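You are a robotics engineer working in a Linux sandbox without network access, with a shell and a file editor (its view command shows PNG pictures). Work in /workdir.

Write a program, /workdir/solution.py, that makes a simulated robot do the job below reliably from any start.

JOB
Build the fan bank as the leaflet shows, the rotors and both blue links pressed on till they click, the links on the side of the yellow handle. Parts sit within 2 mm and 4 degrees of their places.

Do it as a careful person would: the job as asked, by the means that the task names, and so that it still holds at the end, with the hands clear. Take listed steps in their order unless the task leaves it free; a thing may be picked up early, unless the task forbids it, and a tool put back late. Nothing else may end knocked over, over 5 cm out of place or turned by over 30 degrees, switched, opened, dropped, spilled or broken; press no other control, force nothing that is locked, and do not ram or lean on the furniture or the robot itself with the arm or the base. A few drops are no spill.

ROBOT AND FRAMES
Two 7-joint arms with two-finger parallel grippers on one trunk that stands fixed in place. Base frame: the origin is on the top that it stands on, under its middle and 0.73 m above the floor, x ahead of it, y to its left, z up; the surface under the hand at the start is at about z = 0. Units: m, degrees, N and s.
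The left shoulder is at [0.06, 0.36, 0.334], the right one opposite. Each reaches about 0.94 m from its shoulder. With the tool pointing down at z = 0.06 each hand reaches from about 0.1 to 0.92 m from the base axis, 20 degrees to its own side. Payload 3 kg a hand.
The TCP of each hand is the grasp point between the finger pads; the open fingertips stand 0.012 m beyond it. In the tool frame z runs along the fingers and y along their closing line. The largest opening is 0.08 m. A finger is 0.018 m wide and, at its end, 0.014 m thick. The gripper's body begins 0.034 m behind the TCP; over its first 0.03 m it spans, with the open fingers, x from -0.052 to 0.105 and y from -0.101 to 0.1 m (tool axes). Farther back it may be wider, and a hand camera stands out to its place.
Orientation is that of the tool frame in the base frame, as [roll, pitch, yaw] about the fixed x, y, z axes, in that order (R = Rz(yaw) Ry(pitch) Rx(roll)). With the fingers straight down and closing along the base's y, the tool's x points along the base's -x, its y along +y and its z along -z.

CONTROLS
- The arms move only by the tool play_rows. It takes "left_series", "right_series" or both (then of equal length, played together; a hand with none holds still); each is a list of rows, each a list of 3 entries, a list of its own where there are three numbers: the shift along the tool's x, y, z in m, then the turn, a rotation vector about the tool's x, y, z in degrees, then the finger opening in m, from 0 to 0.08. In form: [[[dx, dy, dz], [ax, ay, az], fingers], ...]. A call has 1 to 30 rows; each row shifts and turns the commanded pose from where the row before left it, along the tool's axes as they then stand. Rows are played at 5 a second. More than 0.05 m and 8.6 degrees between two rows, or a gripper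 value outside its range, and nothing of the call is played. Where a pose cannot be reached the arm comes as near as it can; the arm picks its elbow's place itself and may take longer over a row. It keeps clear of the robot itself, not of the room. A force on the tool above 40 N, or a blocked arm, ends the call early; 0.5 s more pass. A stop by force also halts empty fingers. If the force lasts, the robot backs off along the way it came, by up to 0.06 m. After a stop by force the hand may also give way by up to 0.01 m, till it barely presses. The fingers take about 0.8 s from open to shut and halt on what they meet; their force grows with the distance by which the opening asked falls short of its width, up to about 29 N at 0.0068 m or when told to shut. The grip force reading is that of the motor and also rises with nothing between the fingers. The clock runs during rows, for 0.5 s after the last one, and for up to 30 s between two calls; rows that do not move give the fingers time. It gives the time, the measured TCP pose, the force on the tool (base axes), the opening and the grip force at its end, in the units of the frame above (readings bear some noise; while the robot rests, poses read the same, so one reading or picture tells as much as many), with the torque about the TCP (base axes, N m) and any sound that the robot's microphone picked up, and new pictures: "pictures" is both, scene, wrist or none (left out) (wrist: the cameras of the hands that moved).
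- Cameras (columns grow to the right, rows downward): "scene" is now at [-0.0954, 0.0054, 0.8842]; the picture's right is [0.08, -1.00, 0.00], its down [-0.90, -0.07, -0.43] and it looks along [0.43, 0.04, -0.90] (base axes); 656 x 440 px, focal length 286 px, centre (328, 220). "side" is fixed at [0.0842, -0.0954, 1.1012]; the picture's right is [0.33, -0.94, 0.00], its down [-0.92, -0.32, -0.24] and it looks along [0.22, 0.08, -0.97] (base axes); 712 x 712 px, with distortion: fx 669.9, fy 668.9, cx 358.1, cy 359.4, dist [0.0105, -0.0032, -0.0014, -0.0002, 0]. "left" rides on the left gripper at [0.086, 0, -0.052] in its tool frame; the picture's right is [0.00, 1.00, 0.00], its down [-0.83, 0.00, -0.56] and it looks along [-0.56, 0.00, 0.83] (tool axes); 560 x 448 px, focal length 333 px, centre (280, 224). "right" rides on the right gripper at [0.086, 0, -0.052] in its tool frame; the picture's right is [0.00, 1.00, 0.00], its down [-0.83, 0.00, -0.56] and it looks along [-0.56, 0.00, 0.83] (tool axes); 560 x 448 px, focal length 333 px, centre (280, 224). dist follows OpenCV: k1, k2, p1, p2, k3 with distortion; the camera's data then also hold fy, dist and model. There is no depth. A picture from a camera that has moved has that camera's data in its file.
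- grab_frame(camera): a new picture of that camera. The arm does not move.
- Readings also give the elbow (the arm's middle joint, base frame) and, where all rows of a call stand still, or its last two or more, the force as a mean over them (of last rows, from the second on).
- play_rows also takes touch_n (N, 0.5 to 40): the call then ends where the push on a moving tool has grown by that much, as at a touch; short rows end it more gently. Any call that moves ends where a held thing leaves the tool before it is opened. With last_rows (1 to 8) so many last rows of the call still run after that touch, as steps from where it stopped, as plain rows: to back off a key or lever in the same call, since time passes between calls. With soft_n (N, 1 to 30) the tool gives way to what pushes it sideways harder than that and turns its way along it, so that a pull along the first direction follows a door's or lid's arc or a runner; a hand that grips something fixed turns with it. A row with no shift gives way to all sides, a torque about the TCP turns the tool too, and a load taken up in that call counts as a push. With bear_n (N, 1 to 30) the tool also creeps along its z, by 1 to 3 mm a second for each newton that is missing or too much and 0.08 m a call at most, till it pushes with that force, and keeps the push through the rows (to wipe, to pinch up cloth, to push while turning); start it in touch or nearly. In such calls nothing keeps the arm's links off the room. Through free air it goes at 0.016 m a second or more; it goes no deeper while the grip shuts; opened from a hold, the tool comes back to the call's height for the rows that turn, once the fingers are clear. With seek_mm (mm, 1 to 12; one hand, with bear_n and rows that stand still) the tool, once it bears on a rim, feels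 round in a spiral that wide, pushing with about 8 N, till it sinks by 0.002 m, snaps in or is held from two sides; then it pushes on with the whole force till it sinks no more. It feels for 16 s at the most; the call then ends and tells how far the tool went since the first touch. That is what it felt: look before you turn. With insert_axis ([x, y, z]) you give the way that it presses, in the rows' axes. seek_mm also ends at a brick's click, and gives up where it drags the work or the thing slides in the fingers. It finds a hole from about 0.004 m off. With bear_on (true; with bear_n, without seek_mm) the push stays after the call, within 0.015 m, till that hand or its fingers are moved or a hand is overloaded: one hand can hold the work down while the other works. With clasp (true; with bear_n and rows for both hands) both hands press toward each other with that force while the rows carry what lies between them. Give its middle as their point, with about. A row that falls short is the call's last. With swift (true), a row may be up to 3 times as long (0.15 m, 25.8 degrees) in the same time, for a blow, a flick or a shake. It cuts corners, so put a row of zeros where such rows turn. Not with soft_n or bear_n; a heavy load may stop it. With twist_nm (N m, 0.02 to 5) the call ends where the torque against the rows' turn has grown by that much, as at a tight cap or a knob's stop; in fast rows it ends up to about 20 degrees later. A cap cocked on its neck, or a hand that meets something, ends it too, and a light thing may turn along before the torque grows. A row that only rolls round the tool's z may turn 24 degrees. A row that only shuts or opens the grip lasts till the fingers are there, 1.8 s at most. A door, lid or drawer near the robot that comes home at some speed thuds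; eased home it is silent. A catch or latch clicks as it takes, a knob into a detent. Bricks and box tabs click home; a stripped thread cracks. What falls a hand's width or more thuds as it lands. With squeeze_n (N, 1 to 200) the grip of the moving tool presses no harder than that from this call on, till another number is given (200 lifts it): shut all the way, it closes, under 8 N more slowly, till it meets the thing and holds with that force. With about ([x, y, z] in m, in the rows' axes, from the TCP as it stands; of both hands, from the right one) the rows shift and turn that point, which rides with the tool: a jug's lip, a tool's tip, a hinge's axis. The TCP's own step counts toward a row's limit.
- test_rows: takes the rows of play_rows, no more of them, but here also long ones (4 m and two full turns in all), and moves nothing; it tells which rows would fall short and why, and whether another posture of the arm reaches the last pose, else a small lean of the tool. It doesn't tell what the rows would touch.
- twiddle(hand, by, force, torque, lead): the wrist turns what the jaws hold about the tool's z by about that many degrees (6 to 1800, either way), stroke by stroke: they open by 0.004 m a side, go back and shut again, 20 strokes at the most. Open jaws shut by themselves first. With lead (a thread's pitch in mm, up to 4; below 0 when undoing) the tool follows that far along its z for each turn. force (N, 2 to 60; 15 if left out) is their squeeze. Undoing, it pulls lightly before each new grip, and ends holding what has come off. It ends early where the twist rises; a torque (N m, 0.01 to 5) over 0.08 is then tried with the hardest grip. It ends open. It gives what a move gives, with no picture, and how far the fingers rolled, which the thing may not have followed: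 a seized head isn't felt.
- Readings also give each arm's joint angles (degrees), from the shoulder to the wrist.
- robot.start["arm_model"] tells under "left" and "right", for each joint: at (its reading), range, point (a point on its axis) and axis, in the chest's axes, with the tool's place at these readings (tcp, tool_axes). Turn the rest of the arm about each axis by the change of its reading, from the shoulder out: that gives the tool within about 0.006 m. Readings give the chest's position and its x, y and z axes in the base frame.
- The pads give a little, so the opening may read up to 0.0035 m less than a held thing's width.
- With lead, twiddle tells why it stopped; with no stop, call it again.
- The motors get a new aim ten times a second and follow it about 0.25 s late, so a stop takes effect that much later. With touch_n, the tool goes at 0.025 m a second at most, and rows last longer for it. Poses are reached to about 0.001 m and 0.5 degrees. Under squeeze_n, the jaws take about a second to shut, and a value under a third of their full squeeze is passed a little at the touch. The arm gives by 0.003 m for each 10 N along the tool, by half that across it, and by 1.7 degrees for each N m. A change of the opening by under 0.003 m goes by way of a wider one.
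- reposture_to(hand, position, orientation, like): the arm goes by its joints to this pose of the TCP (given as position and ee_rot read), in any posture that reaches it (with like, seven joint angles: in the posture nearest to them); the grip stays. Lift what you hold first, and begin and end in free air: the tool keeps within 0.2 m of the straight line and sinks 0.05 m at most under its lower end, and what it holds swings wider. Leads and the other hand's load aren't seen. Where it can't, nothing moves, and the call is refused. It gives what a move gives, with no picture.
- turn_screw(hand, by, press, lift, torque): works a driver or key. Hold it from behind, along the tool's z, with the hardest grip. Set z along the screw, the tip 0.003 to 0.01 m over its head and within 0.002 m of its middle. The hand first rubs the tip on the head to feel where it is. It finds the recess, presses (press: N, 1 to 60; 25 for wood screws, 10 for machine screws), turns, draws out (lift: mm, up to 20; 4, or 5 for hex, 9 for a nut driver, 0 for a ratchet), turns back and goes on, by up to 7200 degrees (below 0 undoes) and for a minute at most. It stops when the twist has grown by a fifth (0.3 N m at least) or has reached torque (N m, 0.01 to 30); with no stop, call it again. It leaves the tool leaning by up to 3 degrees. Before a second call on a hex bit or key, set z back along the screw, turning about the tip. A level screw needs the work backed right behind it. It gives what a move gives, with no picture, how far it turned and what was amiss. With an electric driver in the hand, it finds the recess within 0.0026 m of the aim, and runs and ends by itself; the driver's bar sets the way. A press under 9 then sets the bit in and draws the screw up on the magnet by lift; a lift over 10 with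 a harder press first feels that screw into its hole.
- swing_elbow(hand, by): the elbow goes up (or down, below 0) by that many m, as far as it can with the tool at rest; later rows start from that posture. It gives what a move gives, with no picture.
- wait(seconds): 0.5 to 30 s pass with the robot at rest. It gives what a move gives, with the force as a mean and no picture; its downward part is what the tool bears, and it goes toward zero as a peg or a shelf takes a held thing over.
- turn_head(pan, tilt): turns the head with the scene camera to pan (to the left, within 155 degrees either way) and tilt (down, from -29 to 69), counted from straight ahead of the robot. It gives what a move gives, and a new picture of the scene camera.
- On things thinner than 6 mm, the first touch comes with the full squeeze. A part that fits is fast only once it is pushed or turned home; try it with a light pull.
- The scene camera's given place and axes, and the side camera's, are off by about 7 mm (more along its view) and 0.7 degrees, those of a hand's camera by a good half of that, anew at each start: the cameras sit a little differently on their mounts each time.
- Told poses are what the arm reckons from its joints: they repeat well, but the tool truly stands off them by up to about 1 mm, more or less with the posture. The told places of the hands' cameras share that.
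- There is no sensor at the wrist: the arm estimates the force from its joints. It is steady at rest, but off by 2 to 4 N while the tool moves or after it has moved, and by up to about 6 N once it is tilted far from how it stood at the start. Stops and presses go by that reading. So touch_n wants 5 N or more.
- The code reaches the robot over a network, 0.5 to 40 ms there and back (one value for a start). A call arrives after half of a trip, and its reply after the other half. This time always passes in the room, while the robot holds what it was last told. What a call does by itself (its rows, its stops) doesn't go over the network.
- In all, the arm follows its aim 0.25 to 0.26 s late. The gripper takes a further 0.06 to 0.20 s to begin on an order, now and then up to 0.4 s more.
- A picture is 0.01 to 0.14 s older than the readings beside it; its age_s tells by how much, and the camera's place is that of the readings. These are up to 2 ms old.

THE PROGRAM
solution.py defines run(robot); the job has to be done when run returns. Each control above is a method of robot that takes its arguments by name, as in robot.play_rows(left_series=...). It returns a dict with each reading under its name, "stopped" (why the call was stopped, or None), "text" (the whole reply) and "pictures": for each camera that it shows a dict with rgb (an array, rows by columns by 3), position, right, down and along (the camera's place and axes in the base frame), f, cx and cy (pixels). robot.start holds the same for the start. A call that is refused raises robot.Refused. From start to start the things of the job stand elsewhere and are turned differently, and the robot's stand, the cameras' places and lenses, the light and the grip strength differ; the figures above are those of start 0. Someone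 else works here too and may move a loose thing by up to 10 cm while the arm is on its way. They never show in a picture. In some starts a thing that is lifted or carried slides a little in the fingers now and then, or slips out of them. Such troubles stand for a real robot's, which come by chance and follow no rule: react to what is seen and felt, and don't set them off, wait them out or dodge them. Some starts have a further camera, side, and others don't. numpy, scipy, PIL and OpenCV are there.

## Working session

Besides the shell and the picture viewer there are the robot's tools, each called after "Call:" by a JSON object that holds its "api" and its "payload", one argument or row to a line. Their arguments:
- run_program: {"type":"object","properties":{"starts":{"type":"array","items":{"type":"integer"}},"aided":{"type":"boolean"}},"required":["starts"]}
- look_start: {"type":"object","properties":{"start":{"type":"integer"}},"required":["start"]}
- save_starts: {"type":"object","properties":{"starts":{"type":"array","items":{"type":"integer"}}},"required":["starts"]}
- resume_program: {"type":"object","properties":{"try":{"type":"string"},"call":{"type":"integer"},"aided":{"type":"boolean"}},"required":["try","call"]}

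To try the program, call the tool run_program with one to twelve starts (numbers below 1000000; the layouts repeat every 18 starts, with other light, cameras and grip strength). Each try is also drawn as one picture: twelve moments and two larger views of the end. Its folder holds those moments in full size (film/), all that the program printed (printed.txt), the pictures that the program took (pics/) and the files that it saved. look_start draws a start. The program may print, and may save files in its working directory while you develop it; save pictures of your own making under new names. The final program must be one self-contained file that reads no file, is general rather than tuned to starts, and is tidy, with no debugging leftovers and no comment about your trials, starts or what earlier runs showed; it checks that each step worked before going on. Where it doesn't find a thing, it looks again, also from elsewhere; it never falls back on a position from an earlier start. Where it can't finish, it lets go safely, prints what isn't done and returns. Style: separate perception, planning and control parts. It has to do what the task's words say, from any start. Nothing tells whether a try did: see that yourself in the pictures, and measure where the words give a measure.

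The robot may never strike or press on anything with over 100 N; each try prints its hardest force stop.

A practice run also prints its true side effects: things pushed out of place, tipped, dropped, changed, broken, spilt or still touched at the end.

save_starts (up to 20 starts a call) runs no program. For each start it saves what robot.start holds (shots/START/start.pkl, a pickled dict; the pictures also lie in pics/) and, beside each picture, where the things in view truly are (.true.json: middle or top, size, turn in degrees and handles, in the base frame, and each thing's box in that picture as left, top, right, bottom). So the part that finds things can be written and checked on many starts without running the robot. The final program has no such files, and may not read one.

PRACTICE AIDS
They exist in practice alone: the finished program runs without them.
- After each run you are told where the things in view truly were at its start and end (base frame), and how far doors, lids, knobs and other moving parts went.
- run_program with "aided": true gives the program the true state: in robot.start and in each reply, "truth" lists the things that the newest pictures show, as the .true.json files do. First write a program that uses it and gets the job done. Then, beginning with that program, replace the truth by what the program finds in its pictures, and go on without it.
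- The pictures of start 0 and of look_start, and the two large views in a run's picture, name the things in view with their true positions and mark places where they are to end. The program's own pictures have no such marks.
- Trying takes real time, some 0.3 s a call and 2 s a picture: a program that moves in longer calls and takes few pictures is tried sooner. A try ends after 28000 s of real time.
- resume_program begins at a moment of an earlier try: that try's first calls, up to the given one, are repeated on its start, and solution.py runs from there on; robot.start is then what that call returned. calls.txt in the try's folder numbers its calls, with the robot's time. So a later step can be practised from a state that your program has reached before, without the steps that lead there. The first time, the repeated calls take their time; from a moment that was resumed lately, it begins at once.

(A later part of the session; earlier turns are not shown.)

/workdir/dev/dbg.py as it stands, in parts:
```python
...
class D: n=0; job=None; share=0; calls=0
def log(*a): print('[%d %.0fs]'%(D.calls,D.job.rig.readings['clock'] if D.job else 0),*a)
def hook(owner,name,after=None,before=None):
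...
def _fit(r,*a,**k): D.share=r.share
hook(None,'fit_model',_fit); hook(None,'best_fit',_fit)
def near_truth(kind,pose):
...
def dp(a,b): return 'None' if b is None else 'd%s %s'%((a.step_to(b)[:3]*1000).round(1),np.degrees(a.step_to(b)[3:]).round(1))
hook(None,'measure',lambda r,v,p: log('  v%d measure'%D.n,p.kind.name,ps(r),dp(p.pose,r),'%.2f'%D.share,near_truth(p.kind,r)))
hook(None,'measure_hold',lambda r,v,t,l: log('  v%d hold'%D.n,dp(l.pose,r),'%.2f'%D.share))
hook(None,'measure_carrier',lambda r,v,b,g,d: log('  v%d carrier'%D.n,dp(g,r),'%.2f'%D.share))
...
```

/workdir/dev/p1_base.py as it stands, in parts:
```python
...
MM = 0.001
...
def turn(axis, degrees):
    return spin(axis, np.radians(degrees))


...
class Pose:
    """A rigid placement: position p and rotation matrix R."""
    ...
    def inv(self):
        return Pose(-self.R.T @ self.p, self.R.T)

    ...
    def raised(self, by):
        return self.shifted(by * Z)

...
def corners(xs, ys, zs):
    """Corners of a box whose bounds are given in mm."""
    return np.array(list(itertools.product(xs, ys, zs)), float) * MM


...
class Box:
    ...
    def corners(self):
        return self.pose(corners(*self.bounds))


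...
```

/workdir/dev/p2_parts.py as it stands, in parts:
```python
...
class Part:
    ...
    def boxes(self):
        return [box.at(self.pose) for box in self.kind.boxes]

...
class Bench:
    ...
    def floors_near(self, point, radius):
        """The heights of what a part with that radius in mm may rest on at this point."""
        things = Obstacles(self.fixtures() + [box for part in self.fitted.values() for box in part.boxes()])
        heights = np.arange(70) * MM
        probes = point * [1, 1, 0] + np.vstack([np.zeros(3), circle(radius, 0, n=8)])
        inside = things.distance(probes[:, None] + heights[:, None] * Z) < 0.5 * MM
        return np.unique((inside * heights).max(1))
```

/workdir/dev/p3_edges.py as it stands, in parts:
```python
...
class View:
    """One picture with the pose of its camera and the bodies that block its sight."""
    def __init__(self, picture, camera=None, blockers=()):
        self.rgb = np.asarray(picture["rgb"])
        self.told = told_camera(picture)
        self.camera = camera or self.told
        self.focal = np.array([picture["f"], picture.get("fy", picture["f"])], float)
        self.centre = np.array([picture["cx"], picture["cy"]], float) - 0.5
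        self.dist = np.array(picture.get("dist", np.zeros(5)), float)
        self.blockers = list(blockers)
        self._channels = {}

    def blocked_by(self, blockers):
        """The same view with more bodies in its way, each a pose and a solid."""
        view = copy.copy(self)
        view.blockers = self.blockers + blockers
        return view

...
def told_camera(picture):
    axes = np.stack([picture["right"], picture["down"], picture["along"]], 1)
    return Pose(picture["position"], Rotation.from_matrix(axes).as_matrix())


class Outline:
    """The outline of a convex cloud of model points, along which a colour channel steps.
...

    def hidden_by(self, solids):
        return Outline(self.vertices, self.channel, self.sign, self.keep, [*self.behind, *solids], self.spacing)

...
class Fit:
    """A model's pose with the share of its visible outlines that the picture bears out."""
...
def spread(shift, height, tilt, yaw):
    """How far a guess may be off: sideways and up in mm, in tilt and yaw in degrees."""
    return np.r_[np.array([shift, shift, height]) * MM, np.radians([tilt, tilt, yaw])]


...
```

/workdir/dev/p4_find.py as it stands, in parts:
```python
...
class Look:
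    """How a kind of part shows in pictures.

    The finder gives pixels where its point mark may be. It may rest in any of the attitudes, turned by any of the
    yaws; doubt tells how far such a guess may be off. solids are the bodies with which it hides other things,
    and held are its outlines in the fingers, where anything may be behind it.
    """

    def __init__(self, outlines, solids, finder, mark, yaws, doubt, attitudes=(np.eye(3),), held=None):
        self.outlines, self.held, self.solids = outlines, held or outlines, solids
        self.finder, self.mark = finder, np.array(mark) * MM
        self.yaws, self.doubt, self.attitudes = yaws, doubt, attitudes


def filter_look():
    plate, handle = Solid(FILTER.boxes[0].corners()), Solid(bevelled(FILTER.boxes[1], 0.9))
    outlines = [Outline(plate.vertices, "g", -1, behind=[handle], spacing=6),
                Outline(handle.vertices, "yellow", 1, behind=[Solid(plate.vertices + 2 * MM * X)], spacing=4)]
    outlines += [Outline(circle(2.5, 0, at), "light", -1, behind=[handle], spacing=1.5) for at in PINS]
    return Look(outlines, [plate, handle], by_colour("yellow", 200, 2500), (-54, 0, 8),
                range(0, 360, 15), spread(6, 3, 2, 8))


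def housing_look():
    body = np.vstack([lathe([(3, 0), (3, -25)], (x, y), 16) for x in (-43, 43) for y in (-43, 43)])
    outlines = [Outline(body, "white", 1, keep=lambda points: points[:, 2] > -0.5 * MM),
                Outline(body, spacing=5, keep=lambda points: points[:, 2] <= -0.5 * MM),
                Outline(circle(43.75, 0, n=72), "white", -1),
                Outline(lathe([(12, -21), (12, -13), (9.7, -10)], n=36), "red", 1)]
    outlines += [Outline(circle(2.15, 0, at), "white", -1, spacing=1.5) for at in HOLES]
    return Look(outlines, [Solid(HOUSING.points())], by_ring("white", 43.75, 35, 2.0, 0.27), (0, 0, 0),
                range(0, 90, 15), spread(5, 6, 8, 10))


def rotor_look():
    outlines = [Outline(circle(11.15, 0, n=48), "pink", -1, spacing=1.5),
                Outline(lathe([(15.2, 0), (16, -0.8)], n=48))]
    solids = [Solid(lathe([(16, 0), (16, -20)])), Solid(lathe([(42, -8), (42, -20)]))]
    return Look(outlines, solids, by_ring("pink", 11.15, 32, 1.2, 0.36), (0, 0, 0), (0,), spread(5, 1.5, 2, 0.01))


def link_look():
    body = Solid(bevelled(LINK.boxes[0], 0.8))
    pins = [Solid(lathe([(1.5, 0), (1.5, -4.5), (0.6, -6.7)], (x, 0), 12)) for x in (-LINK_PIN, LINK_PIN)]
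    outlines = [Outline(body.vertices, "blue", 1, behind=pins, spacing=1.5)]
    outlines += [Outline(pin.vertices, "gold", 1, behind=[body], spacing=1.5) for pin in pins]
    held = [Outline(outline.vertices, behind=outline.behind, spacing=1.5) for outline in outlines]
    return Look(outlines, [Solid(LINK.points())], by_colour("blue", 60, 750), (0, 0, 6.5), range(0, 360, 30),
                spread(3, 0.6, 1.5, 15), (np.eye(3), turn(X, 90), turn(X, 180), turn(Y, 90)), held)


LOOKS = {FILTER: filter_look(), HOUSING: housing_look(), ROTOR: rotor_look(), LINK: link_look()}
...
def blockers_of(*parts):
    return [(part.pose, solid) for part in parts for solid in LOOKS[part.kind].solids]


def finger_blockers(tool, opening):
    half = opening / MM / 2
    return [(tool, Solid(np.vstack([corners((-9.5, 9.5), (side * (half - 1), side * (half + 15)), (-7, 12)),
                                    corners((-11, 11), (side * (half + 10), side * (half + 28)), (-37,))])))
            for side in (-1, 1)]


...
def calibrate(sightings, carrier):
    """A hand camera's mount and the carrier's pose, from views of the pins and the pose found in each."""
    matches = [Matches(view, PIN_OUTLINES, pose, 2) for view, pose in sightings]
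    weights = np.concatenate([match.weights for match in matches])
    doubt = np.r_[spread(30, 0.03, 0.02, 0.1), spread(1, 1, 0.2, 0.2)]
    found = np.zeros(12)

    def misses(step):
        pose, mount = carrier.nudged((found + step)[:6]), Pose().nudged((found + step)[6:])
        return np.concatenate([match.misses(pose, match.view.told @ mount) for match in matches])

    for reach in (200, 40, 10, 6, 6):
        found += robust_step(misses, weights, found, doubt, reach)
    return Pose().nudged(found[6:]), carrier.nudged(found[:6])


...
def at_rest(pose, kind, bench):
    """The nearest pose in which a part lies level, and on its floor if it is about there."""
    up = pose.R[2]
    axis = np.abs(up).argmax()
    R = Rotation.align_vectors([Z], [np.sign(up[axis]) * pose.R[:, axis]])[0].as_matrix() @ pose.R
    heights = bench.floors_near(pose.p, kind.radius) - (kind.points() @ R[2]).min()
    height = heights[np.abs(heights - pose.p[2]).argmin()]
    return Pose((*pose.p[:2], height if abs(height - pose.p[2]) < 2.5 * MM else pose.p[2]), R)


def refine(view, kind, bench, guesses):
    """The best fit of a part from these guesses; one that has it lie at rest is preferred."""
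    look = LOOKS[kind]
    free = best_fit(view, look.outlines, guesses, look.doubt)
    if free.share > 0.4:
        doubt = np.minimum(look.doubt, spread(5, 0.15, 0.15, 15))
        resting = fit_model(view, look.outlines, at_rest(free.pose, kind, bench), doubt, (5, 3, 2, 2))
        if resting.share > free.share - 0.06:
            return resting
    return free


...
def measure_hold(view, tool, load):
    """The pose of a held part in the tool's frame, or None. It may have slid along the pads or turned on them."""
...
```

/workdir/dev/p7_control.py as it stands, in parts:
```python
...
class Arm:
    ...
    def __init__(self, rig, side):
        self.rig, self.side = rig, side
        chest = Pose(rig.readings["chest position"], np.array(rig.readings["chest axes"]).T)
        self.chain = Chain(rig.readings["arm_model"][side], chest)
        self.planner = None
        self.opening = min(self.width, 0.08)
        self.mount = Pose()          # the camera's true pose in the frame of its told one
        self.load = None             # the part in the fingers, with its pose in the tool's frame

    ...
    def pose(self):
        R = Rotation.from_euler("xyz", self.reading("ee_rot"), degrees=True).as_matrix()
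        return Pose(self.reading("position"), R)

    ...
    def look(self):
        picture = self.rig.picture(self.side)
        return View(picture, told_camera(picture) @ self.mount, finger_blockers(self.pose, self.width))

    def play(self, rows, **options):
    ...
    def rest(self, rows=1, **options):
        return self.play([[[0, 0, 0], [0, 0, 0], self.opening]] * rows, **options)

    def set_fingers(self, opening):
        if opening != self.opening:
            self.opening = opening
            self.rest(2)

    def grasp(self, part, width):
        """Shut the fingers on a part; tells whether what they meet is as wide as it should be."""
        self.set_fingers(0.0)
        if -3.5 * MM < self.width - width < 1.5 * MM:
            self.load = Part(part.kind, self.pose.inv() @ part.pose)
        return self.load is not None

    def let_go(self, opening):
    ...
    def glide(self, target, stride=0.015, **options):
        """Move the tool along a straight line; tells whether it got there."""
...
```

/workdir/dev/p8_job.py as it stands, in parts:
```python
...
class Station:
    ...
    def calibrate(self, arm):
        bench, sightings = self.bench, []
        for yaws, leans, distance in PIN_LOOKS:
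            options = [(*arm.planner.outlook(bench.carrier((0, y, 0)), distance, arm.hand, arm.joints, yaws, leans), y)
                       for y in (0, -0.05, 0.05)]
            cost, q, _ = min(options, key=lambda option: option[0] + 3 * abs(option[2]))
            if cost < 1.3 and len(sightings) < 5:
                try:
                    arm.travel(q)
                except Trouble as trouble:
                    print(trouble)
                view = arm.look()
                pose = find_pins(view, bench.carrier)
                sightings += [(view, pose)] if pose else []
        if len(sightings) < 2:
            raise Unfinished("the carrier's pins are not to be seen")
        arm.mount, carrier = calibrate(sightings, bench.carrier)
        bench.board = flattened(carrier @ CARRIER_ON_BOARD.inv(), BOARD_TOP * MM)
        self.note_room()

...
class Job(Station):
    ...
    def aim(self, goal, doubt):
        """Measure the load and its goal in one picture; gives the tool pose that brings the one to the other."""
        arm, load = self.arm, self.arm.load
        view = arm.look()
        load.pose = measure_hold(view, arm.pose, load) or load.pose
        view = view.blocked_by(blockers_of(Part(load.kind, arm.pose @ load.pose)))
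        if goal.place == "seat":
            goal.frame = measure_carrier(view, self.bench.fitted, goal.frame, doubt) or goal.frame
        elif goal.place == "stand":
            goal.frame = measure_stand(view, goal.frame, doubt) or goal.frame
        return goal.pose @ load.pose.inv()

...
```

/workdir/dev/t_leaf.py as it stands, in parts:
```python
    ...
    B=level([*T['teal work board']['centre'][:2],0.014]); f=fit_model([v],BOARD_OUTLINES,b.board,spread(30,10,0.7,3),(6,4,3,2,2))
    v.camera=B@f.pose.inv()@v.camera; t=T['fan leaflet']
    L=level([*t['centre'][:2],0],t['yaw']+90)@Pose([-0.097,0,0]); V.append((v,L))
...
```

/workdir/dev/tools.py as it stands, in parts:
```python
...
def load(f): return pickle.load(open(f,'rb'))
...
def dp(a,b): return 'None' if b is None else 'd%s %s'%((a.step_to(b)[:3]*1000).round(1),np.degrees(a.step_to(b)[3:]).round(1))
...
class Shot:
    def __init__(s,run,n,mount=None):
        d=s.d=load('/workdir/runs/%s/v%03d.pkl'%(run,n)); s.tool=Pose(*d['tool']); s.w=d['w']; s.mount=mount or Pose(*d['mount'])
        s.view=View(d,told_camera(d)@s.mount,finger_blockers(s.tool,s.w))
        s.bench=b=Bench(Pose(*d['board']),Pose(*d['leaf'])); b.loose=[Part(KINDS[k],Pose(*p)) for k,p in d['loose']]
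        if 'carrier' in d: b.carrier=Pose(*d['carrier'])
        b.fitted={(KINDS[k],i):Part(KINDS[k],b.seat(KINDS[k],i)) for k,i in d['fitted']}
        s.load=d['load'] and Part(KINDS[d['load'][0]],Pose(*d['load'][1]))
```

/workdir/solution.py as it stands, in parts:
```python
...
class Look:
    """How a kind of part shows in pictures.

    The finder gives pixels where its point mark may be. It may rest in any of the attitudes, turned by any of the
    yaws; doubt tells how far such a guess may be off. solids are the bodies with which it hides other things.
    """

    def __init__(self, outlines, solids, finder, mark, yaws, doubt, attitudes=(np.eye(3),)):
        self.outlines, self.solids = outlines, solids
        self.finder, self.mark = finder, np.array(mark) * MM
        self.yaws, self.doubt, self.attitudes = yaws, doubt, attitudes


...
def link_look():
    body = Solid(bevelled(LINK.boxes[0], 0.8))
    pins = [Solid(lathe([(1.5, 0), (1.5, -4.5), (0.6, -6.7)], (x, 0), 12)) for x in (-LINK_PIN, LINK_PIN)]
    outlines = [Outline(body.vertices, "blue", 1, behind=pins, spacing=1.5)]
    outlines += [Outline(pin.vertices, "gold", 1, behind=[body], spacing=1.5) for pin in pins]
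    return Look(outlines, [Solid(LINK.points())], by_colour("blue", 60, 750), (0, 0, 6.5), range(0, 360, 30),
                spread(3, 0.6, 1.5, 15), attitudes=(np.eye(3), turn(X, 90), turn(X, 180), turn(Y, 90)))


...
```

```bash
cd /workdir && python - <<'E'
p='dev/p3_edges.py'; s=open(p).read()
s=s.replace('''        self.told = told_camera(picture)
        self.camera = camera or self.told
''','''        self.camera = camera or told_camera(picture)
''')
s=s.replace('''    def hidden_by(self, solids):''','''    def unsigned(self):
        return Outline(self.vertices, None, 1, self.keep, self.behind, self.spacing)

    def hidden_by(self, solids):''')
open(p,'w').write(s)
p='dev/p4_find.py'; s=open(p).read()
s=s.replace('''    """A hand camera's mount and the carrier's pose, from views of the pins and the pose found in each."""''','''    """A correction to a hand camera's mount and the carrier's pose, from views of the pins and their pose in each."""''')
s=s.replace("match.view.told @ mount","match.view.camera @ mount")
s=s.replace('''    yaws; doubt tells how far such a guess may be off. solids are the bodies with which it hides other things,
    and held are its outlines in the fingers, where anything may be behind it.
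    """

    def __init__(self, outlines, solids, finder, mark, yaws, doubt, attitudes=(np.eye(3),), held=None):
        self.outlines, self.held, self.solids = outlines, held or outlines, solids
''','''    yaws; doubt tells how far such a guess may be off. solids are the bodies with which it hides other things.
    In the fingers anything may be behind it, so only the outlines in the steady channels keep their sign there.
    """

    def __init__(self, outlines, solids, finder, mark, yaws, doubt, steady=(), attitudes=(np.eye(3),)):
        self.outlines, self.solids = outlines, solids
        self.held = [outline if outline.channel in steady else outline.unsigned() for outline in outlines]
''')
s=s.replace("range(0, 360, 15), spread(6, 3, 2, 8))",'range(0, 360, 15), spread(6, 3, 2, 8), steady=("yellow",))')
s=s.replace("range(0, 90, 15), spread(5, 6, 8, 10))",'range(0, 90, 15), spread(5, 6, 8, 10), steady=("red",))')
s=s.replace('''(0, 0, 0), (0,), spread(5, 1.5, 2, 0.01))''','''(0, 0, 0), (0,),
                spread(5, 1.5, 2, 0.01), steady=("pink",))''')
s=s.replace('''    held = [Outline(outline.vertices, behind=outline.behind, spacing=1.5) for outline in outlines]
''','').replace("spread(3, 0.6, 1.5, 15), (np.eye(3), turn(X, 90), turn(X, 180), turn(Y, 90)), held)","spread(3, 0.6, 1.5, 15), attitudes=(np.eye(3), turn(X, 90), turn(X, 180), turn(Y, 90)))")
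s=s.replace('''    """The nearest pose in which a part lies level, and on its floor if it is about there."""''','''    """The nearest pose in which a part lies level and, if it is about there, with its pins or its body on a floor."""''')
s=s.replace('''    heights = bench.floors_near(pose.p, kind.radius) - (kind.points() @ R[2]).min()
    height = heights[np.abs(heights - pose.p[2]).argmin()]
    return Pose((*pose.p[:2], height if abs(height - pose.p[2]) < 2.5 * MM else pose.p[2]), R)
''','''    heights = [floor - (points @ R[2]).min() for floor in bench.floors_near(pose.p, kind.radius)
               for points in (kind.points(), kind.boxes[0].corners())]
    return Pose((*pose.p[:2], max((z for z in heights if abs(z - pose.p[2]) < 2.5 * MM), default=pose.p[2])), R)
''')
s=s.replace("resting.share > free.share - 0.06","resting.share > free.share - 0.12")
open(p,'w').write(s)
p='dev/p7_control.py'; s=open(p).read()
s=s.replace('''        self.mount = Pose()          # the camera's true pose in the frame of its told one
''','''        self.mount = None            # the camera's pose in the tool's frame
''')
s=s.replace('''        return View(picture, told_camera(picture) @ self.mount, finger_blockers(self.pose, self.width))
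''','''        self.mount = self.mount or self.pose.inv() @ told_camera(picture)
        return View(picture, self.pose @ self.mount, finger_blockers(self.pose, self.width))
''')
s=s.replace('''        """Shut the fingers on a part; tells whether what they meet is as wide as it should be."""
        self.set_fingers(0.0)
''','''        """Shut the fingers on a part; tells whether what they meet is as wide as it should be."""
        self.opening = 0.0
        if not self.rest(2):
            self.glide(self.pose.raised(1.0 * MM))
            self.rest(2)
''')
open(p,'w').write(s)
p='dev/p8_job.py'; s=open(p).read()
s=s.replace('''        arm.mount, carrier = calibrate(sightings, bench.carrier)
''','''        correction, carrier = calibrate(sightings, bench.carrier)
        arm.mount = arm.mount @ correction
''')
s=s.replace('''        load.pose = measure_hold(view, arm.pose, load) or load.pose
        view = view.blocked_by''','''        load.pose = measure_hold(view.blocked_by(blockers_of(*self.bench.fitted.values())), arm.pose, load) or load.pose
        view = view.blocked_by''')
open(p,'w').write(s)
p='dev/dbg.py'; s=open(p).read()
s=s.replace("v.told","v.camera").replace("lambda r,v,p: log('  v%d measure'","lambda r,v,p,b: log('  v%d measure'")
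s=s.replace("""hook(None,'fit_model',_fit); hook(None,'best_fit',_fit)""","""hook(None,'fit_model',_fit); hook(None,'best_fit',_fit); hook(None,'refine',_fit)""")
s=s.replace("""log('  v%d hold'%D.n,dp(l.pose,r),'%.2f'%D.share))""","""log('  v%d hold'%D.n,dp(l.pose,r),'%.2f'%Fit(v,LOOKS[l.kind].held,t@(r or l.pose)).share))""")
s=s.replace("""print('[%d %.0fs]'%(D.calls,""","""print('[%d %.0fs]'%(D.calls,""")
s+='''
T0=time.time()
hook(Job,'finish',lambda r,j: log('REAL %.0fs cpu %.0fs'%(time.time()-T0,time.process_time())))
'''
open(p,'w').write(s)
p='dev/tools.py'; s=open(p).read()
s=s.replace("told_camera(d)@s.mount","s.tool@s.mount")
open(p,'w').write(s)
E
./build.sh p8_job dbg
```

```text
(no output)
```

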